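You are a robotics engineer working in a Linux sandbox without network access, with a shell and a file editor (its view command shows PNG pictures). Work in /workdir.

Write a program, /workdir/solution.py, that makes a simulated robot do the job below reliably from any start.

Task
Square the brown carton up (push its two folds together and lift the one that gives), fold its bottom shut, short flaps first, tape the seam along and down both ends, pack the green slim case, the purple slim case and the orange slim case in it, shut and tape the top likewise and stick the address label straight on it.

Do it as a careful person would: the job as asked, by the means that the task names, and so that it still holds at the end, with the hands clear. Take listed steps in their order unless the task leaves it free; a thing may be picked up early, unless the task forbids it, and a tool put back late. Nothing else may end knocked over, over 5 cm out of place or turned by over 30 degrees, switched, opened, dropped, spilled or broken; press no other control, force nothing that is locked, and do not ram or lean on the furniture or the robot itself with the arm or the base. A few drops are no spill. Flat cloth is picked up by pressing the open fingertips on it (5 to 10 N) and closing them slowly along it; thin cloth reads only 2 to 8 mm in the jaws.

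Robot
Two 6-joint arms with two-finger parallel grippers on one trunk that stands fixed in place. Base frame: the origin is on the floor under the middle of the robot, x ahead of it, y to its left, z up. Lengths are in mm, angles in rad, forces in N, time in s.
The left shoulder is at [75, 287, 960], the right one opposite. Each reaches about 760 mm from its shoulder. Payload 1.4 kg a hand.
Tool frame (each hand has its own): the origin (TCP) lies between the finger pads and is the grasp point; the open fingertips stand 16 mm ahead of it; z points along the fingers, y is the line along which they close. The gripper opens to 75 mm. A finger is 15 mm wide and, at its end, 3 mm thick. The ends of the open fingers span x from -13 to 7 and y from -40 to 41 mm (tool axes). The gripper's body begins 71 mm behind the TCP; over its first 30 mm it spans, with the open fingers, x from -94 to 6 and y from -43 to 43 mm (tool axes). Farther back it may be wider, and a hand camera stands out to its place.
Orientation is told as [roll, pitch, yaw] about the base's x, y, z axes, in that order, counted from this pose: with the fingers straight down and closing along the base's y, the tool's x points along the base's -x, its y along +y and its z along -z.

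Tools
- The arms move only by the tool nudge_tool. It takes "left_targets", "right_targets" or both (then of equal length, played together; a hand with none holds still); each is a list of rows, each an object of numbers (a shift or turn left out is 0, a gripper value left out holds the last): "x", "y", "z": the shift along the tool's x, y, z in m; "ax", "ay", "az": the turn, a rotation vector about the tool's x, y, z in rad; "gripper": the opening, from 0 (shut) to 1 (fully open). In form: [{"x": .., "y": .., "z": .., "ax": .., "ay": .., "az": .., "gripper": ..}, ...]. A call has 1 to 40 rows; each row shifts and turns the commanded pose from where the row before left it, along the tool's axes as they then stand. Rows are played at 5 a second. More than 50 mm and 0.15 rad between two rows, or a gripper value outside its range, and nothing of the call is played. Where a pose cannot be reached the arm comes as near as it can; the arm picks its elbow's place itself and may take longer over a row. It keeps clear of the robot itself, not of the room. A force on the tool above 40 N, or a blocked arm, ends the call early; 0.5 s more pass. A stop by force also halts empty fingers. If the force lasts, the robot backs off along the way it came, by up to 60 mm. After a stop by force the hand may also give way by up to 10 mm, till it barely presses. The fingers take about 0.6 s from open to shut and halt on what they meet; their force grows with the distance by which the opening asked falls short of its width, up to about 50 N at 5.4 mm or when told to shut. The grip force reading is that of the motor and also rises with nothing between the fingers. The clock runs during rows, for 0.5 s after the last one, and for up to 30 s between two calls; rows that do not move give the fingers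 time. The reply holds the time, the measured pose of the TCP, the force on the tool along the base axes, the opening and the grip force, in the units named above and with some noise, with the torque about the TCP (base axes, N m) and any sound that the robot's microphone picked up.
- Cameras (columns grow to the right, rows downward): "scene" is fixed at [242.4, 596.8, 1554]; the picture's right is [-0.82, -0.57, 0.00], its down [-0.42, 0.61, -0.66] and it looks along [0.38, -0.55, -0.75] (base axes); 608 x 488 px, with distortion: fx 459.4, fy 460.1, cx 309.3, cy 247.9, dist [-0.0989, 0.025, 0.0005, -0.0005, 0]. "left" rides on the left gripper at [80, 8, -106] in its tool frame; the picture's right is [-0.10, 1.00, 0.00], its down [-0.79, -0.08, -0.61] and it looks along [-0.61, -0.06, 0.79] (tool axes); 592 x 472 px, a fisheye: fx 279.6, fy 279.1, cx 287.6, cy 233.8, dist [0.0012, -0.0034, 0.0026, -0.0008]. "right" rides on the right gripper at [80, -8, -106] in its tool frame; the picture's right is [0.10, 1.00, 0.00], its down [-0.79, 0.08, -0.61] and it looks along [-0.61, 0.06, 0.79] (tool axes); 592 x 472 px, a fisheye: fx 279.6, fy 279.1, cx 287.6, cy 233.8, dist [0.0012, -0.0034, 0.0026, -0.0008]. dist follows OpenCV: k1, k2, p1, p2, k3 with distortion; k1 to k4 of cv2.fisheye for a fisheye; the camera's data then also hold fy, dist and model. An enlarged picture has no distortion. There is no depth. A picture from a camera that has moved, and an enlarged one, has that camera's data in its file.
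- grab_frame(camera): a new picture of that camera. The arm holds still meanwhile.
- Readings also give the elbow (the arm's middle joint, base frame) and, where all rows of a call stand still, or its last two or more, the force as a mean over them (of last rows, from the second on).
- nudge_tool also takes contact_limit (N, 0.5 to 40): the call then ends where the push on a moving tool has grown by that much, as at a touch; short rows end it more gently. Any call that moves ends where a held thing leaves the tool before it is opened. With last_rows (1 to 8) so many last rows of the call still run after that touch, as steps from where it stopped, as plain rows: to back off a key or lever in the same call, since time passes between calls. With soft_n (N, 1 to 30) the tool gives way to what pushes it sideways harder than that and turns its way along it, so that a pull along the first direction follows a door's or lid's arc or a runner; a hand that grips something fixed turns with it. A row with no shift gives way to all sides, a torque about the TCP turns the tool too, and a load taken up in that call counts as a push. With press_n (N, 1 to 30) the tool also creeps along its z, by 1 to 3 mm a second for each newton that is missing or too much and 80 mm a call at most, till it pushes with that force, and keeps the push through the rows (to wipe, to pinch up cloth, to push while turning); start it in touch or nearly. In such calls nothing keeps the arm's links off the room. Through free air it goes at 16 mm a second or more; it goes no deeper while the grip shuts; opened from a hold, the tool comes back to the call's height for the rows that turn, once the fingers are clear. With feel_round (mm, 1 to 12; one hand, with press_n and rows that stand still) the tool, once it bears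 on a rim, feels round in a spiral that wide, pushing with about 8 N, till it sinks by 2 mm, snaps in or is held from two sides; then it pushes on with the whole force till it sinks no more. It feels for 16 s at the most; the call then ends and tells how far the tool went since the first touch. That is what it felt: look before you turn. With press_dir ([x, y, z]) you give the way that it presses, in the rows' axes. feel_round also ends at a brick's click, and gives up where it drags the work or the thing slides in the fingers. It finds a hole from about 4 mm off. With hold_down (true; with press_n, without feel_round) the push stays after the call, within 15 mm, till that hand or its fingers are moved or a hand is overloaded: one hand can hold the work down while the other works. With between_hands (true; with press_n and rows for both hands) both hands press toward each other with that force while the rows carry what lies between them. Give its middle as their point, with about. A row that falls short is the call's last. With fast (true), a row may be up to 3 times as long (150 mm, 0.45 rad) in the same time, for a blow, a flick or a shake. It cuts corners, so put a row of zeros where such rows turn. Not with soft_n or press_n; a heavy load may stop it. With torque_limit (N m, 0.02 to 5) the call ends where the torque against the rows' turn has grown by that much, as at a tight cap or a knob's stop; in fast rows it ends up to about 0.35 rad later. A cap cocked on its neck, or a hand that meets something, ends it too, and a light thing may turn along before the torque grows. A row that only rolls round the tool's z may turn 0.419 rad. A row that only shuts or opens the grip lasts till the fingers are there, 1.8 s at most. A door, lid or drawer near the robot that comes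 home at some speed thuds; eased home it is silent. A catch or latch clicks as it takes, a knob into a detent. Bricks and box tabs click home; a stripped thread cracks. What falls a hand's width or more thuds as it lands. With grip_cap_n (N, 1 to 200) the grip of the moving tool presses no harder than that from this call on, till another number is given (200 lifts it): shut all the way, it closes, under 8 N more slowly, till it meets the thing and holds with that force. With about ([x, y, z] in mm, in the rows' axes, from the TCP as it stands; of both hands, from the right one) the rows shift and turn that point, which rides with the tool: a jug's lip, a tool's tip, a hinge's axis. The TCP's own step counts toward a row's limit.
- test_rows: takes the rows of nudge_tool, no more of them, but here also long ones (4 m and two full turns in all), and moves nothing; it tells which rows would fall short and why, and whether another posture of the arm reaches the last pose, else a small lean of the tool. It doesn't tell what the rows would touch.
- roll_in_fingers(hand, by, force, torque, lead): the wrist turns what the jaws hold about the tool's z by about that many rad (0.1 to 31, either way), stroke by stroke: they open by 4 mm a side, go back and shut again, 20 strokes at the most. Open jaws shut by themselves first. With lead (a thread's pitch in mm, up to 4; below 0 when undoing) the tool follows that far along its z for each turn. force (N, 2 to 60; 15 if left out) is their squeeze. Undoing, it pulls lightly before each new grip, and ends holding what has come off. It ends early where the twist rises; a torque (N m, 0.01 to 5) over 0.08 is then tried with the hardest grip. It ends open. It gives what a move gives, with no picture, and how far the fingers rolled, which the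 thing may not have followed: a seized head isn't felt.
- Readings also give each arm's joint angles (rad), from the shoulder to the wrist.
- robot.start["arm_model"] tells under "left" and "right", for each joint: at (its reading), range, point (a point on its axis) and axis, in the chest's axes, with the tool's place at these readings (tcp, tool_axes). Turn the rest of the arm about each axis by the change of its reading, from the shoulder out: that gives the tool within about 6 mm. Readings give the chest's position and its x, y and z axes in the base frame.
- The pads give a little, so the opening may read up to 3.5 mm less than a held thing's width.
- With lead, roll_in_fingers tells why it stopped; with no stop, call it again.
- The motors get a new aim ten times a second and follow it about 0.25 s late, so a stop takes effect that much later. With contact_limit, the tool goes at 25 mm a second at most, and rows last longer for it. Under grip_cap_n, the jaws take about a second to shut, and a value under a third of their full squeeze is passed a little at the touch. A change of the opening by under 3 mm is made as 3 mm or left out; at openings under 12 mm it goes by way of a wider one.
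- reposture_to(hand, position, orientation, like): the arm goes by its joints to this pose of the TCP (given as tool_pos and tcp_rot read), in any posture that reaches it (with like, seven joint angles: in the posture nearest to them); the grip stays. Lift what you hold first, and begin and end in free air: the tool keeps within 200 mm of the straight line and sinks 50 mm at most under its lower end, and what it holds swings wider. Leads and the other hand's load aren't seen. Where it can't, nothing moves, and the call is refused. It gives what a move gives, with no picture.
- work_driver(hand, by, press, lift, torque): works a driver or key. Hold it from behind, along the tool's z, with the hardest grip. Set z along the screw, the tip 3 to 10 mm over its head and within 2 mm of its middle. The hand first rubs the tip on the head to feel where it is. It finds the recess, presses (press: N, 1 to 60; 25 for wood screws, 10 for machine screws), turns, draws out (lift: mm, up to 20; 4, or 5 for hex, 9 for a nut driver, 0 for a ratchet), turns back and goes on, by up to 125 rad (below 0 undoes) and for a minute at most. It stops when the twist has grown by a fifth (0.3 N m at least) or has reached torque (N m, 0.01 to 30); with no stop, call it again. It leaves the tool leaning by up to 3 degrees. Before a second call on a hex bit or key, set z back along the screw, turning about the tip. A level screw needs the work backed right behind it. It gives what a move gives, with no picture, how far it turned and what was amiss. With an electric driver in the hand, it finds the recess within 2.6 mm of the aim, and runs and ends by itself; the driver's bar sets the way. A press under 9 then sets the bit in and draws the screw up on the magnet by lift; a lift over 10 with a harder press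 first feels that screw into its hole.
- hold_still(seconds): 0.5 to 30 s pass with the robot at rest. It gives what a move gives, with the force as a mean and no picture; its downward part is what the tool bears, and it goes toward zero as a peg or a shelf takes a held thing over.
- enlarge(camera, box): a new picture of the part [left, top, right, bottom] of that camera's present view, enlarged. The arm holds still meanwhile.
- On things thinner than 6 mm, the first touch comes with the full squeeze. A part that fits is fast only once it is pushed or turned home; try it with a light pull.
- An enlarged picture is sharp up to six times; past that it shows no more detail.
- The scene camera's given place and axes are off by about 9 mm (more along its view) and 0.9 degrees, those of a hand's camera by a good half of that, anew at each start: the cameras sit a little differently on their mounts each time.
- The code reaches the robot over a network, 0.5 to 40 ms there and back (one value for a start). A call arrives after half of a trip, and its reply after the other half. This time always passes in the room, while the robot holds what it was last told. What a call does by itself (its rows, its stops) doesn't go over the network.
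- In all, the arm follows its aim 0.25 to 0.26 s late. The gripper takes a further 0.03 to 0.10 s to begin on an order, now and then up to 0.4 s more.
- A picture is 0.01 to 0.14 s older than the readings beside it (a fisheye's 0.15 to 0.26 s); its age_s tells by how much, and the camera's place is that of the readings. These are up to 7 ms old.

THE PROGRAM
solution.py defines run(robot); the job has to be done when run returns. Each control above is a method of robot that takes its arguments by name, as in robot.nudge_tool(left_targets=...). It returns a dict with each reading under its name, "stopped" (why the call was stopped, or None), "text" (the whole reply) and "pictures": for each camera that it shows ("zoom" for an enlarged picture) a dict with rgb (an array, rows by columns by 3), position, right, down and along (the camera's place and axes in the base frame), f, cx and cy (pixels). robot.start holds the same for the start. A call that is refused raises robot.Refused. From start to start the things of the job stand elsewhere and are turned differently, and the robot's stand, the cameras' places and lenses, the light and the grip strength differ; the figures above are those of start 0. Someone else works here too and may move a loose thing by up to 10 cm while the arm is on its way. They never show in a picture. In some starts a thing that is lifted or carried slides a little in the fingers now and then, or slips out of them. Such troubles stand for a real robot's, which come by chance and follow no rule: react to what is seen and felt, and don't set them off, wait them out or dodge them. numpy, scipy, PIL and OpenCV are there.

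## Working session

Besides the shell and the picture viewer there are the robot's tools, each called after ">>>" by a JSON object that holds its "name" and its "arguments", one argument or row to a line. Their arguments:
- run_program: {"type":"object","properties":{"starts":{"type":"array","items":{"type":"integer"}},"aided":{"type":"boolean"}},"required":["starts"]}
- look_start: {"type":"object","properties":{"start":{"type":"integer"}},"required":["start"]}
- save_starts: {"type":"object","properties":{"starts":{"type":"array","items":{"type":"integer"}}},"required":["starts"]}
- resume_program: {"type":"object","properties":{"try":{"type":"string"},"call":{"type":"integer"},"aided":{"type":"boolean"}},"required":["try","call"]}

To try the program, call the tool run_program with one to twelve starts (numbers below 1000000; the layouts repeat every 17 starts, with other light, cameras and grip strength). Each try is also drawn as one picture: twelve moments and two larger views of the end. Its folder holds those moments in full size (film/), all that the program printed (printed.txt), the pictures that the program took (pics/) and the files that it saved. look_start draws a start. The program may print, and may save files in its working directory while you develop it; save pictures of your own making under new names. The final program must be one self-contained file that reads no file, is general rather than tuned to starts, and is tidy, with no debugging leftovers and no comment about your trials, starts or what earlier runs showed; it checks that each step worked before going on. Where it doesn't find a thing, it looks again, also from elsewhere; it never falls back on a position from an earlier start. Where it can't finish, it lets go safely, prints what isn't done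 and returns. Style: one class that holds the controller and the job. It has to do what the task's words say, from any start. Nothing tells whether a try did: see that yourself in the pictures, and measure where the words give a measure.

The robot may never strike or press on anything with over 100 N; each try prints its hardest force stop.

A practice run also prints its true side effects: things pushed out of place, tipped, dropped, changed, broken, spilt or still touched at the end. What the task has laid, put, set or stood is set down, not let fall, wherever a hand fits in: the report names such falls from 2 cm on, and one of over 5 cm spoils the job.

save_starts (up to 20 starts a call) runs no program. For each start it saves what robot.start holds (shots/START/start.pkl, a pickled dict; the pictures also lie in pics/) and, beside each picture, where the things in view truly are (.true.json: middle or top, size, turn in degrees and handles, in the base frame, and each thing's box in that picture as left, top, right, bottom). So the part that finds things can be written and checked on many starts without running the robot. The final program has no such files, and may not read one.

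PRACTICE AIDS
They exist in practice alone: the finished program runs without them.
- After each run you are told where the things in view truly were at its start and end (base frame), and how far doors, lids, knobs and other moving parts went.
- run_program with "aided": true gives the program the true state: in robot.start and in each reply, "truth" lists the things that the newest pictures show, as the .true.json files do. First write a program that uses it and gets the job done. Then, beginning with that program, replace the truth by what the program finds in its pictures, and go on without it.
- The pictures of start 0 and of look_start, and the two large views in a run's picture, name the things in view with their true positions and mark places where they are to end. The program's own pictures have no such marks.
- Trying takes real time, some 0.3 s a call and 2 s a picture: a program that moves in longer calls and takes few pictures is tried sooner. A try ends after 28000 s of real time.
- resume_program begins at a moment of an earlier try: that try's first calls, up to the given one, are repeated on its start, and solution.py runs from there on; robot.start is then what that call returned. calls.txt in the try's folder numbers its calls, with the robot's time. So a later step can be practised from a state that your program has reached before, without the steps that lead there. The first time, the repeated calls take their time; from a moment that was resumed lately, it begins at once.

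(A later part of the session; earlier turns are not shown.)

```bash
cd /workdir; cat src/0_geometry.py src/4_motion.py src/5_find.py
```

```text
"""Sets up a flat carton, packs three cases into it, tapes it shut and labels it.

Lengths are in mm, forces in N, joint angles in rad and all other angles in degrees.
"""
from collections import namedtuple

import cv2
import numpy as np
from scipy.optimize import lsq_linear
from scipy.spatial.transform import Rotation

HANDS = ('left', 'right')
CAMERAS = HANDS + ('scene',)
SIDE = {'left': 1, 'right': -1}
X, Y, UP = np.eye(3)
ZERO = np.zeros(3)
FINGERS_DOWN = np.diag([-1., 1., -1.])
TABLE = 740.

# The arms: joint ranges, servo stiffness (N m/rad), and the lag that friction leaves when a joint moves up or down.
LOW = np.array([-2.583, -1.536, 0.45, -1.536, 0.035, -2.059])
HIGH = np.array([3.019, 2.059, 3.054, 1.536, 3.107, 2.059])
STIFFNESS = np.array([80., 80., 80., 10., 10., 10.])
FRICTION_UP = np.array([7.5, 16.5, 15., 15.5, 15.5, 15.5]) / 1000
FRICTION_DOWN = np.array([-5., -21., -18., -19., -15., -12.]) / 1000
# What the motors do not read: the links' give per N m of gravity and per rad of servo lag, and the first joint's play.
SAG = np.radians([0., .05, .03, .27, .63, 1.3])
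FLEX = np.array([.05, .05, .03, .11, .17, .2])
PLAY = np.array([.0022, 0., 0., 0., 0., 0.])
TIP = np.array([-1., 0., 16.])

# The tool point `at` is to be at p, with the tool's axes R, and to push with `force` there.
Aim = namedtuple('Aim', 'p R at force grip', defaults=(TIP, ZERO, None))


def vec(*values):
    return np.array(values, float)


def length(v):
    return float(np.sqrt(np.dot(v, v)))


def unit(v):
    return np.asarray(v, float) / length(v)


def cross(a, b):
    return vec(a[1] * b[2] - a[2] * b[1], a[2] * b[0] - a[0] * b[2], a[0] * b[1] - a[1] * b[0])


def cos(degrees):
    return np.cos(np.radians(degrees))


def sin(degrees):
    return np.sin(np.radians(degrees))


def heading(v):
    return float(np.degrees(np.arctan2(v[1], v[0])))


def matrix(rotation_vector):
    return cv2.Rodrigues(np.asarray(rotation_vector, float))[0]


def rotvec(R):
    return Rotation.from_matrix(R).as_rotvec()


def turn(axis, degrees):
    return matrix(unit(axis) * np.radians(degrees))


def leaned(x, top=ZERO):
    """Tool axes with the fingers down and x along `x`, then the wrist leaned toward `top` by its length in degrees."""
    x = unit(x)
    return matrix(np.radians(cross(UP, top))) @ np.column_stack([x, cross(-UP, x), -UP])


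def shifted(aim, by=ZERO, **changes):
    return aim._replace(**{'p': aim.p + by, 'grip': None, **changes})


def chain(hand, q):
    """The joints' places and axes, and the TCP with the tool's axes."""
    s = SIDE[hand]
    base = vec(60, 300 * s, 960)
    swing = matrix(UP * -s * q[0])
    upper, fore, wrist = (swing @ matrix(Y * angle) for angle in np.cumsum(q[1:4]))
    neck = wrist @ matrix(X * -s * (q[4] - np.pi / 2))
    tool = neck @ matrix(UP * -s * q[5])
    shoulder = base + 20 * swing[:, 0]
    elbow = shoulder + 264 * upper[:, 2]
    pitch = elbow + fore @ vec(-60, 0, 245)
    centre = pitch + 74 * wrist[:, 2]
    axes = [-s * UP, swing[:, 1], swing[:, 1], swing[:, 1], -s * wrist[:, 0], -s * neck[:, 2]]
    places = [base, shoulder, elbow, pitch, centre, centre]
    return np.array(places), np.array(axes), centre + tool @ vec(44, 0, 166.3), tool


def forward(hand, q):
    return chain(hand, q)[2:]


def jacobian(hand, q, at=ZERO):
    """Motion of the tool point `at` (m) and turn of the tool per rad of each joint."""
    places, axes, p, R = chain(hand, q)
    return np.vstack([np.cross(axes, (p + R @ at - places) / 1000).T, axes.T])


def inverse(hand, p, R):
    s = SIDE[hand]
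    centre = p - R @ vec(44, 0, 166.3) - vec(60, 300 * s, 960)
    yaw = np.arctan2(centre[1], centre[0])
    M = matrix(UP * -yaw) @ R
    pitch = (np.arctan2(M[0, 2], M[2, 2]) + .5) % (2 * np.pi) - .5
    side = -np.arcsin(np.clip(M[1, 2], -1, 1))
    N = matrix(X * -side) @ matrix(Y * -pitch) @ M
    out, high = np.hypot(*centre[:2]) - 20 - 74 * np.sin(pitch), centre[2] - 74 * np.cos(pitch)
    fore = np.hypot(60, 245)
    bend = np.arccos(np.clip((out ** 2 + high ** 2 - 264 ** 2 - fore ** 2) / (2 * 264 * fore), -1, 1))
    q2 = np.arctan2(out, high) - np.arctan2(fore * np.sin(bend), 264 + fore * np.cos(bend))
    q3 = bend + np.arctan2(60, 245)
    return vec(-s * yaw, q2, q3, pitch - q2 - q3, np.pi / 2 - s * side, -s * np.arctan2(N[1, 0], N[0, 0]))


def gravity(hand, q):
    """The torque of the arm's own weight on each joint."""
    places, axes, p, R = chain(hand, q)
    centres = np.vstack([(places[1:4] + places[2:5]) / 2, places[4], p + R @ vec(-35, 0, -95)])
    weights = np.triu(np.tile(9.81 * vec(1.2, 1., .4, .4, .7), (6, 1)), -1)
    levers = (weights @ centres - weights.sum(1)[:, None] * places) / 1000
    return (np.cross(levers, -UP) * axes).sum(1)


def flex(hand, q, lag):
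    """How far the links stand from where the motors read them, their fixed offsets aside."""
    return SAG * gravity(hand, q) - FLEX * lag - PLAY * np.tanh(lag / .003)


class CartonJob:
    """The controller of both arms and the job that it does."""

    def __init__(self, robot):
        self.robot = robot
        self.reading = dict(robot.start)
        self.sounds = []
        self.errors = dict(zip(CAMERAS, np.zeros(SPREAD.shape)))
        self.greys, self.places, self.twists = {}, {}, {}
        self.table, self.work, self.packing, self.room, self.gun_home = TABLE, None, None, None, None
        self.roller_at, self.aside, self.packed, self.labelled = ROLLER, 0., {}, False
        self.held, self.screens = dict.fromkeys(HANDS), []
        self.sent, self.lead, self.aim, self.wanted = {}, {}, {}, {}
        self.stand_still()

    @staticmethod
    def require(condition, trouble):
        if not condition:
            raise RuntimeError(trouble)

    # ---- Moving the arms ----

    def call(self, control, **arguments):
        try:
            reply = getattr(self.robot, control)(**arguments)
        except self.robot.Refused as refusal:
            raise RuntimeError(f'{control} was refused: {refusal}') from None
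        self.reading.update({name: value for name, value in reply.items() if name != 'pictures'})
        self.sounds += [line for line in reply['text'].split('\n') if line.startswith('heard')]
        return reply

    def motors(self, hand):
        return np.delete(self.reading[hand + '_joint angles'], 2)

    def joints(self, hand):
        """The joints' true angles."""
        q = self.motors(hand)
        return q + self.errors[hand][:6] + flex(hand, q, self.sent[hand] - q)

    def point(self, hand, at=None):
        p, R = forward(hand, self.joints(hand))
        return p + R @ (self.aim[hand].at if at is None else at)

    def opening(self, hand):
        return self.reading[hand + '_grip_width']

    def stand_still(self):
        """Takes the arms' present places as their aims, as the robot does after a stop."""
        for hand in HANDS:
            self.sent[hand], self.lead[hand] = self.motors(hand), np.zeros(6)
            self.aim_here(hand)

    def aim_here(self, hand, force=ZERO):
        self.wanted[hand] = self.joints(hand)
        p, R = forward(hand, self.wanted[hand])
        self.aim[hand] = Aim(p + R @ TIP, R, TIP, force)

    def lag_for(self, hand, q, aim):
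        """The servo lag that bears the hand's load and makes the aim's force."""
        weight, centre = WEIGHTS.get(self.held[hand], (0., ZERO))
        torque = jacobian(hand, q, aim.at)[:3].T @ aim.force + weight * jacobian(hand, q, centre)[2]
        return torque / STIFFNESS

    def joint_range(self, hand):
        return LOW + self.errors[hand][:6] + .04, HIGH + self.errors[hand][:6] - .04

    def slack(self, hand, aim):
        """How far (rad) an aim keeps inside the joints' ranges, or its camera (per 200 mm) from the robot's stand."""
        q = inverse(hand, aim.p - aim.R @ aim.at, aim.R)
        low, high = self.joint_range(hand)
        camera = aim.p + aim.R @ (vec(85, 0, -126) - aim.at)
        return min((q - low).min(), (high - q).min(), max(camera[0] - 190, camera[2] - 868) / 200)

    @staticmethod
    def meets(hand, aim, place, low, high):
        """Whether the arm at this aim reaches into a box, whose corners are given in the frame of `place`."""
        points = np.vstack(robot_parts(hand, inverse(hand, aim.p - aim.R @ aim.at, aim.R), aim.grip or 0))
        local = (points - place[:3]) @ turn(UP, place[3])
        return ((local > low) & (local < high)).all(1).any()

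    def roomiest(self, hand, aims, enough=.15):
        """The first aim with enough slack, or else the one with the most."""
        return max(aims, key=lambda aim: min(self.slack(hand, aim), enough))

    def solve(self, hand, aim, near):
        """True joint angles for an aim. Where the joints run out, the tool's axes give way before its point does."""
        q = inverse(hand, aim.p - aim.R @ aim.at, aim.R)
        low, high = self.joint_range(hand)
        if (q > low).all() and (q < high).all():
            return q
        q, weights = np.clip(near, low, high), vec(1, 1, 1, .03, .03, .03)
        for _ in range(30):
            p, R = forward(hand, q)
            miss = np.r_[(aim.p - p - R @ aim.at) / 1000, rotvec(aim.R @ R.T)] * weights
            system = np.vstack([jacobian(hand, q, aim.at) * weights[:, None], .01 * np.eye(6)])
            bounds = np.maximum(low - q, -.2), np.minimum(high - q, .2)
            step = lsq_linear(system, np.r_[miss, np.zeros(6)], bounds, 'bvls').x
            q = q + step
            if abs(step).max() < 5e-4:
                break
        return q

    def command_for(self, hand, q, aim):
        """Motor angles that bring the joints to q against friction, load and the aim's force."""
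        self.lead[hand] = np.clip(self.lead[hand] + 12 * (q - self.wanted[hand]), np.minimum(FRICTION_DOWN, self.lead[hand]),
                                  np.maximum(FRICTION_UP, self.lead[hand]))
        self.wanted[hand] = q
        lag = self.lead[hand] + self.lag_for(hand, q, aim)
        return np.clip(q - self.errors[hand][:6] - flex(hand, q, lag) + lag, LOW + .003, HIGH - .003)

    def leg(self, ends, step, swing, by_joints):
        """The motor angles of each hand on its way to its next aim."""
        starts, count = {}, 1
        for hand, end in ends.items():
            old, q = self.aim[hand], self.wanted[hand]
            start = Aim(old.p + old.R @ (end.at - old.at), old.R, end.at, old.force)
            spin = rotvec(start.R.T @ end.R)
            travel = self.solve(hand, end, np.clip(inverse(hand, end.p - end.R @ end.at, end.R), LOW, HIGH)) - q if by_joints else 0
            starts[hand] = start, spin, q, travel
            count = max(count, length(end.p - start.p) / step, length(end.force - start.force) / 4,
                        np.degrees(max(length(spin), np.abs(travel).max())) / swing)
        count = int(np.ceil(count - 1e-6))
        for share in np.arange(1, count + 1) / count:
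            row = {}
            for hand, (start, spin, q, travel) in starts.items():
                end = self.aim[hand] = ends[hand]
                aim = Aim(start.p + share * (end.p - start.p), start.R @ matrix(share * spin), end.at,
                          start.force + share * (end.force - start.force))
                q = q + share * travel if by_joints else self.solve(hand, aim, self.wanted[hand])
                row[hand] = self.command_for(hand, q, aim), end.grip
            yield row

    def rows_to(self, targets):
        """Rows for nudge_tool that lead to these motor angles, each within the tool's limits."""
        count = 1
        while True:
            rows = {hand: [] for hand in targets}
            for hand, (q, grip) in targets.items():
                poses = [forward(hand, angles) for angles in np.linspace(self.sent[hand], q, count + 1)]
                for (p0, R0), (p1, R1) in zip(poses, poses[1:]):
                    rows[hand].append(np.r_[R0.T @ (p1 - p0) / 1000, rotvec(R0.T @ R1)].round(9))
            if all(length(row[:3]) < .049 and length(row[3:]) < .148 for hand in rows for row in rows[hand]):
                break
            count += 1
        for hand, (q, grip) in targets.items():
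            self.sent[hand] = q
            opening = {} if grip is None else {'gripper': float(np.clip(grip / 75, 0, 1))}
            rows[hand] = [dict(zip(('x', 'y', 'z', 'ax', 'ay', 'az'), row.tolist()), **opening) for row in rows[hand]]
        return rows

    def move(self, left=None, right=None, step=25, swing=6, rest=1, by_joints=False, **options):
        """Takes each hand through its aim or list of aims, `step` mm and `swing` degrees a row at most."""
        ways = {hand: [way] if isinstance(way, Aim) else list(way) for hand, way in zip(HANDS, (left, right)) if way}
        rows = {hand: [] for hand in ways}
        for i in range(max(map(len, ways.values()))):
            for targets in self.leg({hand: way[min(i, len(way) - 1)] for hand, way in ways.items()}, step, swing, by_joints):
                for hand, more in self.rows_to(targets).items():
                    rows[hand] += more
        rows = {hand: rows[hand] + [{'x': 0.}] * rest for hand in rows}
        for first in range(0, len(next(iter(rows.values()))), 40):
            reply = self.call('nudge_tool', **{hand + '_targets': rows[hand][first:first + 40] for hand in rows}, **options)
            if reply['stopped']:
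                self.stand_still()
                raise RuntimeError(f"the arms were stopped: {reply['stopped']}")
            if 'out of reach' in reply['text']:
                self.regain_command(ways)
                self.require(all(length(self.point(hand, way[-1].at) - way[-1].p) < 20 for hand, way in ways.items()),
                             'an arm could not reach its place')
                return

    def regain_command(self, hands):
        """After rows fell short, orders the arms to where they stand, so that their command is known again."""
        for hand in hands:
            self.call('reposture_to', hand=hand, position=list(self.reading[hand + '_tool_pos']),
                      orientation=list(self.reading[hand + '_tcp_rot']))
            self.sent[hand], self.lead[hand] = self.motors(hand), np.zeros(6)
            self.aim_here(hand)

    def go(self, hand, *aims, **options):
        self.move(**{hand: aims}, **options)

    def together(self, *stages, **options):
        """Moves through stages that each hold an aim for both hands."""
        self.move(**{hand: [stage[hand] for stage in stages] for hand in stages[0]}, **options)

    def grip(self, hands, opening, cap=200):
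        self.move(**{hand: shifted(self.aim[hand], grip=opening) for hand in hands}, rest=5, grip_cap_n=cap)

    def settle(self, *hands, within=1.2):
        """Corrects what friction has left of the way to the aims."""
        for _ in range(4):
            off = [hand for hand in hands if length(self.point(hand) - self.aim[hand].p) > within]
            if not off:
                return
            for hand in off:
                miss = self.wanted[hand] - self.joints(hand)
                lead = self.lead[hand] + miss
                fresh = (miss * lead <= 0) | (abs(lead) < .006)
                lead = np.where(fresh, .7 * np.where(miss > 0, FRICTION_UP, FRICTION_DOWN), lead)
                lead = np.where(abs(miss) < .002, self.lead[hand], lead)
                self.lead[hand] = np.clip(lead, 2.2 * FRICTION_DOWN, 2.2 * FRICTION_UP)
            self.move(**{hand: shifted(self.aim[hand]) for hand in off})

    def has_arrived(self, hand):
        return length(self.point(hand) - self.aim[hand].p) < 7

    def push(self, hand):
        """The force at the aim's point that the arm exerts beyond friction and load."""
        q, aim = self.motors(hand), self.aim[hand]
        lag = self.sent[hand] - q - self.lead[hand] - self.lag_for(hand, q, aim._replace(force=ZERO))
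        J = jacobian(hand, q, aim.at)[:3]
        return np.linalg.solve(J @ (J.T / STIFFNESS[:, None]), J @ lag)

    def touch(self, aims, way, force, search=24):
        """Moves each hand on from its aim along `way` till it is held back, and presses there with `force`."""
        going = dict(aims)
        for depth in range(4, search + 1, 5):
            self.move(**{hand: shifted(aim, way * depth) for hand, aim in going.items()}, step=8)
            going = {hand: aim for hand, aim in going.items() if (self.aim[hand].p - self.point(hand)) @ way < 3.5}
            if not going:
                break
        self.require(not going, 'a hand did not meet what it reached for')
        self.move(**{hand: shifted(aim, way * ((self.point(hand) - aim.p) @ way), force=aim.force + way * force)
                     for hand, aim in aims.items()})

    def posture(self, hand, degrees, grip=0):
        return Aim(*forward(hand, np.radians(degrees)), ZERO, grip=grip)

    def park(self, *hands, grip=0):
        self.move(**{hand: self.posture(hand, SURVEY[hand][0], grip) for hand in hands}, by_joints=True)

    # ---- Calibration ----

    def look(self, camera):
        """A new picture with the camera's true place and axes."""
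        shot = dict(self.call('grab_frame', camera=camera)['pictures'][camera], camera=camera, table=self.greys.get(camera))
        shot['arms'] = {hand: (self.joints(hand), self.opening(hand)) for hand in HANDS}
        p, R = forward('left', self.joints('left'))
        shot['screens'] = [part @ R.T + p for part in HELD_GUN] if self.held['left'] == 'tape gun' else []
        place, axes = shot['position'], np.column_stack([shot['right'], shot['down'], shot['along']])
        if camera in HANDS:
            p, R = self.reading[camera + '_tool_pos'], self.reading[camera + '_tcp_rot']
            R = Rotation.from_euler('xyz', R).as_matrix() @ FINGERS_DOWN
            place, axes = R.T @ (place - p), R.T @ axes
            shot['angles'] = self.joints(camera) - self.errors[camera][:6]
        shot['mount'] = place, Rotation.from_matrix(axes).as_matrix()
        return self.placed(shot, self.errors[camera])

    @staticmethod
    def placed(shot, error):
        p, R = forward(shot['camera'], shot['angles'] + error[:6]) if 'angles' in shot else (ZERO, np.eye(3))
        place, axes = shot['mount']
        return dict(shot, place=p + R @ (place + error[6:9]), axes=R @ matrix(error[9:12]) @ axes, stretch=error[12])

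    def survey(self):
        """Pictures of the room from many postures of both arms."""
        self.park(*HANDS)
        shots = [self.look('scene')]
        for hand in HANDS:
            for degrees in SURVEY[hand][1:]:
                self.go(hand, self.posture(hand, degrees), by_joints=True, step=45, swing=8, rest=2)
                shots.append(self.look(hand))
            self.park(hand)
        return shots

    def calibrate(self):
        """Fits the joint offsets and camera mounts so that all sightings of each landmark meet."""
        shots = self.survey()
        picture, landmark, ray = sightings(shots)
        camera = np.array([CAMERAS.index(shot['camera']) for shot in shots])
        angle = np.arccos(ray[:, 2]) + 1e-9
        free = np.flatnonzero(SPREAD)

        def errors(x):
            return np.bincount(free, x * SPREAD.flat[free], SPREAD.size).reshape(SPREAD.shape)

        def misses(x, weights):
            error = errors(x)
            views = [self.placed(shot, error[c]) for shot, c in zip(shots, camera)]
            wide = angle * (1 + error[camera[picture], 12])
            local = np.column_stack([ray[:, :2] * (np.sin(wide) / np.sin(angle))[:, None], np.cos(wide)])
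            directions = (np.array([view['axes'] for view in views])[picture] @ local[:, :, None])[:, :, 0]
            return ray_misses(np.array([view['place'] for view in views])[picture], directions, landmark, weights ** 2)

        def residuals(x, weights, scale):
            return np.r_[(misses(x, weights) * weights[:, None]).ravel() / (5 * scale), x]

        x, weights = np.zeros(len(free)), np.ones(len(ray))
        for scale in np.geomspace(.04, .002, 12):
            for _ in range(3):
                miss = np.linalg.norm(misses(x, weights), axis=1)
                weights = 1 / (1 + (miss / (2 * scale)) ** 2)
            now = residuals(x, weights, scale)
            J = np.array([residuals(x + 1e-3 * nudge, weights, scale) - now for nudge in np.eye(len(x))]).T * 1e3
            x = x - np.linalg.solve(J.T @ J, J.T @ now)
        self.require(np.median(miss) < .005, 'the cameras could not be calibrated')
        self.errors = dict(zip(CAMERAS, errors(x)))
        for hand in HANDS:
            self.aim_here(hand)
        self.greys = {camera: table_colour(self.look(camera)) for camera in CAMERAS}

    # ---- Finding things ----

    def looks(self, cameras=CAMERAS):
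        return [self.look(camera) for camera in cameras]

    def looks_from(self, degrees, free=HANDS):
        self.retreat(*free)
        self.move(**{hand: self.posture(hand, degrees, None) for hand in free}, by_joints=True, rest=2)
        return self.looks()

    def spot(self, name, shots, near=None):
        """Place and heading of a thing on the table, or None if these pictures do not show it."""
        kind, shape, size, height, radius = THINGS[name]
        shots = [dict(shot, screens=shot['screens'] + self.screens) for shot in shots]
        centre, reach = (vec(500, 100, 0), 560) if near is None else (vec(*near[:2], 0), radius + 110)
        guess = sweep(shots, kind, size, centre + UP * (self.table + height), reach) - (0, 0, height, 0)
        flips = (0,) if shape is not gun_shape else (0, 180) if near is None else (180 * (cos(guess[3] - near[3]) < 0),)
        fits = [fit(shots, kind, shape, guess + (0, 0, 0, flip), (6, 6, 2, 3), radius) for flip in flips]
        place, quality = max(fits, key=lambda found: found[1])
        return place if quality > .5 and abs(place[2] - self.table) < 25 else None

    def find(self, name, shots=None, free=HANDS):
        """Where a thing lies now; the free hands look from elsewhere if it does not show."""
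        place = self.spot(name, shots or self.looks(), self.places.get(name))
        for degrees in LOOKOUTS:
            if place is None:
                place = self.spot(name, self.looks_from(degrees, free))
        self.require(place is not None, f'the {name} was not found')
        self.places[name] = place
        return place

    def retreat(self, *hands, height=260):
        """Lifts these hands straight up till they pass over all that stands on the table."""
        for hand in hands:
            self.aim_here(hand)
        low = {hand: self.table + height - self.point(hand)[2] for hand in hands}
        if any(rise > 0 for rise in low.values()):
            self.move(**{hand: shifted(self.aim[hand], UP * rise) for hand, rise in low.items() if rise > 0})

    def come_to(self, find, hover):
        """Takes the hands to hover(place) and looks again, till the thing is still where they went."""
        place = find()
        for _ in range(4):
            self.move(**hover(place), by_joints=True, rest=2)
            earlier, place = place, find()
            if length(place[:2] - earlier[:2]) < 15:
                return place
        raise RuntimeError('a thing kept moving')

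    def match(self, shape, guesses, steps, shots):
        """The values of the carton's shape near one of the guesses, or None if the pictures show no such shape."""
        fits = [fit(shots, 'card', shape, guess, steps, 290) for guess in guesses]
        fits = [(values, quality, leftover(shots, shape(*values))) for values, quality in fits]
        values, quality, left = max(fits, key=lambda found: found[1] - 2 * found[2])
        if quality < .85 - .05 * len(self.packed) or left > .06:
            return None
        self.screens = shape(*values)
        return values

    def follow(self, shape, guesses, steps, cameras=CAMERAS):
        """Matches the carton's shape; if both hands are free, they look from elsewhere where it does not show."""
        values = self.match(shape, guesses, steps, self.looks(cameras))
        for degrees in LOOKOUTS[:2]:
            if values is None and cameras == CAMERAS:
                values = self.match(shape, guesses, steps, self.looks_from(degrees))
        self.require(values is not None, 'the carton is not as it should be')
        return values
```

```bash
cd /workdir; cat src/6_open.py src/7_close.py src/92_job.py
```

```text
    # ---- Squaring the carton and standing it up ----

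    def take_stock(self):
        """Finds all things, and chooses where between them the carton is worked on."""
        shots = self.looks()
        for name in THINGS:
            self.find(name, shots)
        self.table = self.places['flat carton'][2]
        self.gun_home = self.places['tape gun']
        outlines = {name: np.vstack(THINGS[name][1](*self.places[name])) for name in THINGS}
        right = np.vstack([outlines[name] for name in CASES]
                          + [lying(block((-57, 86), (-60, 60), (0,)), *self.places['address label'])])
        x = np.clip(min(points[:, 0].min() for points in outlines.values()) + 100, 385, 440)
        y = np.clip((right[:, 1] + 157 - .7 * abs(right[:, 0] - x + 32)).max(), 65, 110)
        self.work = vec(x, y, 23 + .09 * (x - 385))
        self.room = right[right[:, 0] < 570, 1].max(initial=-130), outlines['tape gun'][:, 1].min() - 10
        self.packing = vec(max(x - 25, 385), np.clip(self.room[0] + 112, 15, 50), 0)

    @staticmethod
    def tilted(hand, across, tilt, pitch):
        """Fingers down and closing along `across`, the wrist leaned to the hand's own side and back."""
        ahead = cross(across, UP)
        return turn(across, -pitch) @ leaned(-ahead, across * SIDE[hand] * tilt)

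    def drag_flat(self):
        """Slides the flat carton by two fingertips to where there is room at both of its folds."""
        right, left = self.room
        goal = vec(max(self.work[0], 440), min(right + 275, (right + left) / 2 + 10), self.table, 0)

        def tips(place, height=0., force=ZERO):
            middle, ahead, across = axes_of(place)
            middle[2] = self.table + 10 + height
            return {hand: self.roomiest(hand, [Aim(middle + across * offset - ahead * 35, self.tilted(hand, across, 20, pitch),
                                                   force=force, grip=0) for pitch in range(18, -20, -3)])
                    for hand, offset in (('left', 160), ('right', -60))}

        for _ in range(4):
            place = self.find('flat carton')
            if length(place[:2] - goal[:2]) < 14 and abs(place[3]) < 4:
                return
            place = self.come_to(lambda: self.find('flat carton'), lambda found: tips(found, 70))
            self.together(tips(place, 8))
            self.touch(tips(place), -UP, 6)
            starts = {hand: self.point(hand) - aim.p for hand, aim in tips(place).items()}
            path = [tips(place + share * (goal - place), force=-6 * UP) for share in (.33, .67, 1)]
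            pull = {hand: path[-1][hand].p - aim.p for hand, aim in tips(place).items()}
            self.together(*({hand: shifted(aim, starts[hand], force=aim.force + 2.5 * pull[hand] / (length(pull[hand]) + 10))
                             for hand, aim in stage.items()} for stage in path), step=10)
            self.lift_off(*HANDS)
            self.places['flat carton'] = goal
            self.park(*HANDS)
        raise RuntimeError('the flat carton could not be slid into place')

    def lift_off(self, *hands, by=60 * UP):
        """Eases these hands' push where they are and lifts them."""
        eased = {hand: Aim(self.point(hand), self.aim[hand].R, self.aim[hand].at) for hand in hands}
        self.move(**{hand: [aim, shifted(aim, 12 * UP), shifted(aim, by)] for hand, aim in eased.items()}, step=15)

    def square(self):
        """Pushes the two folds together, lifts the right one as it gives, and bends the creases past square."""
        gap = 19
        jig = vec(-1, gap / 2 + 2.2, 16)
        rest = (gap + 4.4) * sin(23)

        def at_folds(place, wide, height=0., squeeze=0., down=0.):
            middle, _, across = axes_of(place)
            middle[2] = self.table + height
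            return {'left': Aim(middle + across * (196 + wide) + UP, self.tilted('left', across, 22, 0), TIP,
                                -across * squeeze - UP * down, 0),
                    'right': Aim(middle - across * (196 + wide) + UP * rest, self.tilted('right', across, 23, 0), jig,
                                 across * squeeze - UP * down, gap)}

        place = self.come_to(lambda: self.find('flat carton'), lambda found: at_folds(found, 12, 70))
        across = axes_of(place)[2]
        self.together(at_folds(place, 12, 10))
        self.settle(*HANDS, within=2.5)
        self.touch(at_folds(place, 12), -UP, 3)
        floor = {hand: self.point(hand)[2] - aim.p[2] for hand, aim in at_folds(place, 0).items()}
        self.together({hand: shifted(aim, UP * floor[hand]) for hand, aim in at_folds(place, -2, 0, 4, 3).items()}, step=5)
        self.table += np.mean(list(floor.values()))
        left, right = self.point('left'), self.point('right')
        self.require(abs((left - right) @ across - 392) < 12, 'the fingertips missed the folds')
        for squeeze in (9, 16):
            self.move(**{hand: shifted(self.aim[hand], p=p, force=-SIDE[hand] * squeeze * across - 4 * UP)
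                         for hand, p in zip(HANDS, (left, right))})
            self.require((self.point('left') - self.point('right')) @ across > 355, 'a fingertip slipped off its fold')
        crease = (left + right) / 2 - 25 * across
        crease[2] = right[2] - 6
        slide = np.clip(self.room[0] + 155, 75, 110) + 85 - crease[1]

        def opened(angle, rocked, squeeze, left_tilt, right_tilt, slid):
            """The folds of the carton opened by `angle` and rocked to the right about its lower crease."""
            origin = crease + across * slide * slid
            a = origin + 217 * (across * cos(rocked) + UP * sin(rocked))
            c = origin + 168 * (UP * sin(angle - rocked) - across * cos(angle - rocked))
            c[2] = max(c[2], right[2])
            force = unit(c - a) * squeeze
            pitches = range(0, 50, 5) if angle > 20 else (0,)
            return {'left': self.roomiest('left', [Aim(a, self.tilted('left', across, left_tilt, pitch), TIP,
                                                       force - UP * (1 if rocked else 3)) for pitch in pitches]),
                    'right': self.roomiest('right', [Aim(c, self.tilted('right', across, right_tilt, pitch), jig,
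                                                         -force - UP * (rocked > 0)) for pitch in pitches])}

        self.together(opened(8, 0, 16, 22, 23, 0), opened(15, 0, 15, 22, 28, 0), opened(25, 0, 12, 22, 35, 0), step=7)
        self.require(self.point('right')[2] > right[2] + 25 and min(length(self.push(hand)) for hand in HANDS) > 5,
                     'the fold did not rise')
        self.together(*(opened(*stage) for stage in ((40, 8, 8, 30, 42, .1), (60, 24, 6, 45, 50, .3), (90, 38, 4.5, 55, 55, .6),
                                                     (110, 45, 4, 60, 58, .8), (128, 50, 4, 62, 60, 1))), step=10)
        self.call('hold_still', seconds=22)
        self.together(*(opened(*stage, 1) for stage in ((125, 64, 3, 58, 55), (121, 78, 3, 54, 50), (113, 92, 2, 49, 43),
                                                        (103, 101, 1, 45, 38))), step=7)
        left, right = (self.aim[hand]._replace(force=ZERO) for hand in HANDS)
        self.move([shifted(left, 25 * (across + UP)), shifted(left, 130 * across + 30 * UP, R=self.tilted('left', across, 45, 25))],
                  [shifted(right, 5 * UP - 15 * across), shifted(right, 90 * UP - 50 * across)], step=12)
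        self.park(*HANDS)
        self.places['tube'] = vec(*(crease + across * (slide - 85))[:2], self.table, place[3], 0, 0, 0, 0)
        self.require(abs(self.find_tube()[5]) < 14, 'the carton did not stay square')

    def find_tube(self):
        self.places['tube'] = self.follow(tube_shape, [self.places['tube']], TUBE_STEPS)
        return self.places['tube']

    def lies_open(self, lower):
        """Whether the carton lies on a short wall, with its far flaps at this angle."""
        x, y, _, angle = self.places.get('carton', self.places['tube'])[:4]
        guesses = [vec(x + ahead, y, self.table, angle, lower, 0, 0, 0) for ahead in (0, 80)]
        place = self.match(tube_shape, guesses, TUBE_STEPS, self.looks())
        if place is not None:
            self.places['tube'] = place
        return place is not None

    def stand_up(self):
        """Takes the lying carton by the long flaps that face the robot and raises them in two strokes."""
        lower = self.places['tube'][4]
        middle = 52.3 if lower else 136.5

        def start(place):
            foot, ahead, across = axes_of(place)
            return vec(*(foot - 127 * ahead + 168 * sin(place[5]) * across)[:2], place[3])

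        def ends(x, y, angle, raised, pitch, up=0., back=0., wide=0., grip=None):
            """Both hands at the long flaps' ends, the carton being raised from lying (0) to standing (90)."""
            end, ahead, across = axes_of((x, y, self.table + up + (middle + 126) * sin(raised) + 168 * cos(raised), angle))
            end -= back * (ahead * cos(raised) - UP * sin(raised))
            return {hand: Aim(end + SIDE[hand] * across * (86 + wide - 76 * sin(bent) * (1 - raised / 90)),
                              turn(UP, 6 * (hand == 'right')) @ leaned(-ahead, (pitch - 90) * ahead), ZERO, grip=grip)
                    for hand, bent in zip(HANDS, self.places['tube'][6:])}

        first = start(self.come_to(self.find_tube, lambda found: ends(*start(found), 0, 40, 45, 32, 44, 44)))
        last = vec(self.work[0] + 45, max(self.work[1], 60), 6)
        half = vec(first[0] + 27, first[1], first[2] / 2)
        self.together(ends(*first, 0, 31, back=31))
        self.settle(*HANDS, within=2.5)
        self.together(ends(*first, 0, 31), step=12)
        self.grip_flaps(*HANDS)
        self.together(*(ends(*(first + share * (half - first)), 37 * share, 31 + 35 * share, up)
                        for share, up in ((.33, 5), (.67, 8), (1, 0))), step=15)
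        for hand in HANDS:
            self.grip([hand], 16)
            self.go(hand, ends(*half, 37, 8)[hand])
            self.grip_flaps(hand)
        self.together(*(ends(*(half + share * (last - half)), 37 + 53 * share, 8 + 51 * share, up)
                        for share, up in ((.33, 10), (.67, 12), (1, 12), (1, -2))), step=15)
        self.grip(HANDS, 40)
        self.together(ends(*last, 90, 48, back=50))
        self.park(*HANDS)
        self.places['carton'] = vec(last[0] - 55, last[1] - 6, self.table + middle, last[2], lower, 0, 0, 0, 0)

    def set_up(self):
        if 'tube' not in self.places:
            self.drag_flat()
            self.square()
        if 'carton' not in self.places or self.lies_open(0):
            self.stand_up()
        self.find_carton()

    def grip_flaps(self, *hands):
        self.grip(hands, 0, 20)
        self.require(all(self.opening(hand) > 1 for hand in hands), 'a hand missed its flap')

    def bring(self, to):
        """Moves the standing carton to this place and heading."""
        for _ in range(4):
            place = self.find_carton()
            if length(place[:2] - to[:2]) < 14 and abs(place[3] - to[2]) < 4:
                return
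            (self.carry if max(place[7:]) < 25 else self.shove)(to)
            self.park(*HANDS)
            self.places['carton'][[0, 1, 3]] = to
        raise RuntimeError('the carton could not be set in its place')

    def carry(self, to):
        """Carries the carton by its upright long flaps."""

        def ends(place, up=0., grip=None):
            middle, u, v = axes_of(place)
            tops = {hand: middle - 15 * u + SIDE[hand] * v * (86 - 74 * sin(bent)) + UP * (50.5 + 74 * cos(bent) + up)
                    for hand, bent in zip(HANDS, place[7:])}
            return {hand: Aim(top, leaned(-u, -35 * u + 3 * SIDE[hand] * v), ZERO, grip=grip) for hand, top in tops.items()}

        place = self.come_to(self.find_carton, lambda found: ends(found, 65, 44))
        goal = np.r_[to[:2], place[2], to[2], place[4:]]
        self.together(ends(place, 35), ends(place), step=12)
        self.grip_flaps(*HANDS)
        self.together(ends(place, 10), *(ends(place + share * (goal - place), 10) for share in (.33, .67, 1)), step=12)
        self.settle(*HANDS, within=3)
        self.together(ends(goal, -1), step=6)
        self.grip(HANDS, 40)
        self.together(ends(goal, 60))

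    def pinched(self, place, along, height, wide=0., force=0.):
        """Both closed fingertips on the long walls of the carton at this place and heading."""
        spot, u, v = axes_of((*place[:2], self.table + height, place[2]))
        return {hand: Aim(spot + along * u + (90 + wide) * SIDE[hand] * v,
                          self.tilted(hand, v, 43, pitch) @ turn(UP, -SIDE[hand] * 10), TIP, -force * SIDE[hand] * v, 0)
                for hand, pitch in zip(HANDS, (5, 35))}

    def shove(self, to):
        """Slides the carton between two fingertips; its folded flaps keep it square."""
        height = self.places['carton'][2] - self.table + 20
        first = self.come_to(lambda: self.find_carton()[[0, 1, 3]], lambda found: self.pinched(found, 0, height + 90, 55))
        self.together(self.pinched(first, 0, height, 30), self.pinched(first, 0, height, 10))
        self.settle(*HANDS, within=2.5)
        self.together(*(self.pinched(first + share * (to - first), 0, height, 0, 3.5) for share in (0, .33, .67, 1)), step=6, swing=2)
        self.together(self.pinched(to, 0, height), self.pinched(to, 0, height + 8, 35), self.pinched(to, 0, height + 100, 60), step=15)

    # ---- Folding the flaps shut ----

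    def box(self):
        return axes_of(self.places['carton'])

    def find_carton(self, *flaps, cameras=CAMERAS):
        """Follows the standing carton, whose upper flaps are as before, or else at one of these sets of angles."""
        guesses = [np.r_[self.places['carton'][:5], angles] for angles in flaps or [self.places['carton'][5:]]]
        self.places['carton'] = self.follow(standing_shape, guesses, STANDING_STEPS, cameras)
        return self.places['carton']

    @staticmethod
    def skid(way, rise, swing=0., roll=0.):
        """Tool axes with which the fingers' sloping edge climbs from their tips toward `way` by `rise`."""
        edge = unit(way * cos(rise) + UP * sin(rise) + cross(UP, way) * np.tan(np.radians(swing)))
        side = unit(cross(UP, edge))
        return turn(edge, roll) @ np.column_stack([edge, side, cross(edge, side)]) @ np.array([SKID, Y, cross(SKID, Y)])

    def on_flap(self, flap, angle, lift=None, twist=None):
        """The fingers' sloping edge presses on the edge of a flap folded by `angle`, or hovers over it by `lift`."""
        middle, u, v = self.box()
        inward, away, high = {'far': (-u, 108, 47), 'near': (u, 108, 47), 'left': (-v, 86, 50.5), 'right': (v, 86, 50.5)}[flap]
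        angles, *columns = np.transpose(FOLDS[flap])
        offset, rise, swing, roll, reach, force = (np.interp(angle, angles, column) for column in columns)
        side, face = cross(UP, inward), UP * sin(angle) - inward * cos(angle)
        hinge = middle - inward * away + UP * high + side * offset
        R = self.skid(-v if flap == 'right' else inward, rise, swing + (self.twists[flap] if twist is None else twist), roll)
        tip = 86 * (UP * cos(angle) + inward * sin(angle)) + 2 * face - reach * R @ SKID
        tip -= side * (tip @ side) / 2
        if flap != 'right':
            tip += face * max(0, 2 - tip @ face)
        return Aim(hinge + tip + UP * (lift or 0), R, HEEL, -UP * force * (lift is None), 0)

    def fold(self, hand, flap, end, start=0):
        """Comes down on a flap's edge and folds it to this angle."""
        self.twists[flap] = max((0, -4, 4, -8, 8, -12, -16), key=lambda twist: min(
            .15, *(self.slack(hand, self.on_flap(flap, angle, twist=twist)) for angle, *_ in FOLDS[flap])))
        self.go(hand, self.on_flap(flap, start, 40), by_joints=True)
        self.go(hand, self.on_flap(flap, start, 8))
        self.settle(hand, within=3)
        self.go(hand, self.on_flap(flap, start, 0), self.on_flap(flap, start), step=8)
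        self.fold_on(hand, flap, start, end)

    def fold_on(self, hand, flap, start, end):
        """Follows the flap's arc stage by stage, and presses harder wherever the flap stays behind."""
        extra = 0.
        for angle in np.linspace(start, end, (end - start) // 12 + 2):
            aim = self.on_flap(flap, angle)
            for _ in range(4):
                self.go(hand, shifted(aim, force=aim.force - extra * UP), step=8)
                behind = self.point(hand)[2] - aim.p[2]
                extra = np.clip(extra + .25 * (behind - 5), 0, 8)
                if behind < 10:
                    break
            self.require(behind < 16, f'the {flap} flap did not fold')

    def fold_short_flaps(self):
        """Folds both short flaps, and the right long one over them to keep them down."""
        left, right = self.find_carton()[7:]
        self.fold('left', 'far', 110)
        self.call('hold_still', seconds=10)
        middle, u, v = self.box()
        self.go('left', *(self.on_flap('far', angle, 8) for angle in (95, 80, 60)),
                Aim(middle + 175 * UP + 40 * (v - u), leaned(v, 25 * v - 20 * u)))
        self.find_carton((62, 0, left, right))
        self.fold('left', 'near', 105)
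        self.find_carton((105, 125, left, right), cameras=('scene', 'right'))
        self.fold('right', 'right', 44)
        middle, u, v = self.box()
        self.go('left', shifted(self.on_flap('near', 105, 0), 125 * UP + 42 * v), step=12)
        self.park('left')
        self.fold_on('right', 'right', 44, 88)
        self.go('right', self.on_flap('right', 60, 15), self.on_flap('right', 30, 30))
        self.find_carton((86, 88, left, 45))

    def fold_last_flap(self):
        """Folds the left long flap, which takes the right one along; the right hand stays on the seam."""
        bent = int(min(self.places['carton'][7], 88))
        self.fold('right', 'left', 90, bent if bent > 15 else 0)
        self.find_carton((90, 90, 90, 85), cameras=('scene', 'left'))

    def hold_seam(self):
        """Draws the right hand back till it only just spans the seam, while the left one pins the flap that it leaves."""
        middle, u, v = self.box()
        pin = Aim(middle - 60 * u + 28 * v + 52.5 * UP, leaned(u + v, 35 * v - 30 * u))
        self.go('left', shifted(pin, 60 * UP + 70 * v - 20 * u), by_joints=True)
        self.touch({'left': shifted(pin, 12 * UP)}, -UP, 10)
        seat = shifted(self.aim['right'], p=self.point('right'), force=-3 * UP)
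        goal = middle + 12 * u + 20 * v + UP * (seat.p[2] - middle[2])
        self.go('right', seat, shifted(seat, p=goal, force=2.5 * unit(goal - seat.p) - 3 * UP), step=8)
        self.go('right', shifted(seat, p=np.r_[self.point('right')[:2], goal[2]], force=-11 * UP))
        self.lift_off('left', by=50 * UP + 90 * v - 30 * u)
        self.park('left')
        self.find_carton((90, 90, 90, 85), cameras=('scene', 'left'))

    # ---- The job ----

    def let_go(self):
        """Sets down or releases what the hands hold, and takes them clear."""
        for hand in HANDS:
            if self.opening(hand) < 12 and self.held[hand] != 'address label':
                self.held[hand] = None
        self.move(**{hand: Aim(self.point(hand), self.aim[hand].R, self.aim[hand].at,
                               grip=None if self.held[hand] else self.opening(hand) + 12) for hand in HANDS}, rest=4)
        if 'carton' in self.places and tuple(self.places['carton'][4:7]) == (90, 0, 0):
            self.leave_carton()
        if self.held['left']:
            self.go('left', shifted(self.aim['left'], 60 * UP + 15 * Y), shifted(self.aim['left'], 130 * UP + 100 * Y), step=15)
        self.retreat('right')
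        if self.held['left']:
            self.park('right')
            self.lay_gun_down()
        self.retreat('left')
        self.park('left')
        if self.held['right'] in CASES:
            self.put_case_back(self.held['right'])
        elif self.held['right']:
            self.put_label_back()
        self.held['right'] = None
        self.park('right')

    def attempt(self, step, tries=4):
        """Does a step, and after each trouble lets go and begins it anew. Tells whether it got done."""
        for _ in range(tries):
            try:
                step()
                return True
            except RuntimeError as trouble:
                print(f'Trouble: {trouble}.')
            for _ in range(3):
                try:
                    self.let_go()
                    break
                except RuntimeError as trouble:
                    print(f'Trouble in letting go: {trouble}.')
        return False

    def steps(self):
        return {'calibrating the cameras': self.calibrate, 'finding the things': self.take_stock,
                'squaring the carton up': self.set_up, 'shutting and taping the bottom': self.seal,
                'turning the carton over': self.set_upright, 'packing the cases': self.pack,
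                'shutting and taping the top': self.seal, 'sticking the label on': self.label}

    def run(self):
        undone = self.steps()
        for name, step in self.steps().items():
            if not self.attempt(step):
                break
            del undone[name]
        if self.gun_home is not None and not self.attempt(lambda: self.slide_gun(self.gun_home)):
            undone['putting the tape gun back'] = None
        print('Not done: ' + ', '.join(undone) + '.' if undone else 'The carton is packed, taped and labelled.')


def run(robot):
    CartonJob(robot).run()
```

```bash
cd /workdir; for k in 0 2 1; do echo "--- $k"; sed 's/  */ /g' runs/100_start$k/log.txt | cut -c1-230; done
```

```text
--- 0
CK 55 calibrate TRUE [535,150,747,0] B l0 r-0 f0 b0 sq2 T l0 r-0 f0 b t91
 #123>> right hand out of reach, approached as far as the arm can: row 1 (row 1: the arm can't take that pose from this posture; short by 0.0 mm and 0.07 rad)
ERR #125 an arm could not reach its place ['stand_up:1053', 'grip:707', 'move:31', 'move:687'] TRUE [464,65,876,7] B l0 r0 f-1 b-1 sq86 T l0 r-0 f-0 b0
CK 129 let_go TRUE [269,284,883,1] B l0 r0 f-0 b-1 sq97 T l0 r1 f-0 b0 t254
follow#132 tube_shape None q [0.71] l [0.2] TRUE [269,284,883,1] B l0 r0 f-0 b-1 sq97 T l0 r1 f-0 b0
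follow#136 tube_shape None q [0.76] l [0.21] TRUE [270,286,878,1] B l0 r0 f-0 b-1 sq98 T l0 r1 f-0 b0
follow#141 tube_shape None q [0.8] l [0.12] TRUE [326,186,892,-16] B l0 r0 f-4 b-1 sq79 T l0 r1 f-5 b0
ERR #141 the carton is not as it should be ['stand_up:1038', 'come_to:863', 'find_tube:1009', 'follow:887'] TRUE [326,186,892,-16] B l0 r0 f-4 b-1 sq79 T l0 r1 f-5 b0
CK 145 let_go TRUE [282,282,886,3] B l-1 r1 f-0 b-1 sq98 T l0 r1 f-0 b1 t269
follow#148 tube_shape None q [0.53] l [0.17] TRUE [282,282,886,3] B l-1 r1 f-0 b-1 sq98 T l0 r1 f-0 b1
follow#152 tube_shape None q [0.53] l [0.18] TRUE [282,282,884,2] B l-1 r1 f-0 b-1 sq98 T l0 r1 f-0 b1
follow#157 tube_shape None q [0.82] l [0.14] TRUE [300,192,870,-12] B l-1 r1 f-2 b-1 sq83 T l0 r1 f-8 b2
ERR #157 the carton is not as it should be ['stand_up:1038', 'come_to:863', 'find_tube:1009', 'follow:887'] TRUE [300,192,870,-12] B l-1 r1 f-2 b-1 sq83 T l0 r1 f-8 b2
CK 162 let_go TRUE [281,286,887,2] B l-1 r1 f-1 b-1 sq98 T l0 r1 f-0 b1 t285
follow#165 tube_shape None q [0.52] l [0.17] TRUE [281,286,887,2] B l-1 r1 f-1 b-1 sq98 T l0 r1 f-0 b1
follow#169 tube_shape None q [0.52] l [0.17] TRUE [282,286,886,3] B l-1 r1 f-1 b-1 sq98 T l0 r1 f-0 b1
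follow#174 tube_shape None q [0.83] l [0.13] TRUE [300,191,870,-14] B l-1 r1 f-2 b-1 sq82 T l0 r1 f-7 b2
ERR #174 the carton is not as it should be ['stand_up:1038', 'come_to:863', 'find_tube:1009', 'follow:887'] TRUE [300,191,870,-14] B l-1 r1 f-2 b-1 sq82 T l0 r1 f-7 b2
CK 179 let_go TRUE [281,282,888,3] B l-1 r1 f-2 b-1 sq98 T l0 r1 f-0 b1 t301
CK 182 job TRUE [281,282,888,3] B l-1 r1 f-2 b-1 sq98 T l0 r1 f-0 b1 t301
--- 2
CK 55 calibrate TRUE [391,143,747,24] B l0 r-0 f0 b0 sq2 T l0 r-0 f0 b t92
 #105>> left hand out of reach, approached as far as the arm can: row 7 (row 7: the arm would meet the robot's body; short by 7.0 mm and 0.017 rad)
ERR #107 an arm could not reach its place ['stand_up:1038', 'come_to:865', 'move:31', 'move:687'] TRUE [422,103,853,-2] B l0 r0 f0 b-0 sq96 T l0 r-0 f0 b-0
CK 112 let_go TRUE [422,103,853,-2] B l0 r0 f0 b-0 sq96 T l0 r-0 f0 b-0 t218
 #116>> left hand out of reach, approached as far as the arm can: row 7 (row 7: the arm would meet the robot's body; short by 9.0 mm and 0.017 rad)
ERR #118 an arm could not reach its place ['stand_up:1038', 'come_to:865', 'move:31', 'move:687'] TRUE [422,103,853,-2] B l0 r0 f0 b-0 sq96 T l0 r-0 f0 b-0
CK 123 let_go TRUE [422,103,853,-2] B l0 r0 f0 b-0 sq96 T l0 r-0 f0 b-0 t230
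 #127>> left hand out of reach, approached as far as the arm can: row 7 (row 7: the arm would meet the robot's body; short by 12.0 mm and 0.035 rad)
ERR #129 an arm could not reach its place ['stand_up:1038', 'come_to:865', 'move:31', 'move:687'] TRUE [422,103,853,-2] B l0 r0 f0 b-0 sq96 T l0 r-0 f0 b-0
CK 134 let_go TRUE [422,103,853,-2] B l0 r0 f0 b-0 sq96 T l0 r-0 f0 b-0 t242
 #138>> left hand out of reach, approached as far as the arm can: row 7 (row 7: the arm would meet the robot's body; short by 12.0 mm and 0.035 rad)
ERR #140 an arm could not reach its place ['stand_up:1038', 'come_to:865', 'move:31', 'move:687'] TRUE [422,103,853,-2] B l0 r0 f0 b-0 sq96 T l0 r-0 f0 b-0
CK 145 let_go TRUE [422,103,853,-2] B l0 r0 f0 b-0 sq96 T l0 r-0 f0 b-0 t254
CK 148 job TRUE [422,103,853,-2] B l0 r0 f0 b-0 sq96 T l0 r-0 f0 b-0 t254
--- 1
CK 55 calibrate TRUE [456,112,747,4] B l0 r-0 f0 b0 sq2 T l0 r-0 f0 b t91
ERR #92 the fingertips missed the folds ['square:971'] TRUE [452,119,747,-1] B l0 r-0 f0 b0 sq2 T l0 r-0 f0 b
CK 97 let_go TRUE [453,101,747,-1] B l0 r-0 f0 b0 sq2 T l0 r-0 f0 b t170
ERR #133 the fingertips missed the folds ['square:971'] TRUE [450,115,747,-2] B l0 r-0 f0 b0 sq2 T l0 r-0 f0 b
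CK 138 let_go TRUE [450,99,747,-2] B l0 r-0 f0 b0 sq2 T l0 r-0 f0 b t222
ERR #178 the fingertips missed the folds ['square:971'] TRUE [450,117,747,-2] B l0 r-0 f0 b0 sq2 T l0 r-0 f0 b
CK 183 let_go TRUE [450,97,747,-2] B l0 r-0 f0 b0 sq2 T l0 r-0 f0 b t278
ERR #223 the fingertips missed the folds ['square:971'] TRUE [452,116,747,-2] B l0 r-0 f0 b0 sq2 T l0 r-0 f0 b
CK 228 let_go TRUE [452,99,747,-2] B l0 r-0 f0 b0 sq2 T l0 r-0 f-0 b t334
CK 231 job TRUE [452,99,747,-2] B l0 r-0 f0 b0 sq2 T l0 r-0 f-0 b t334
```

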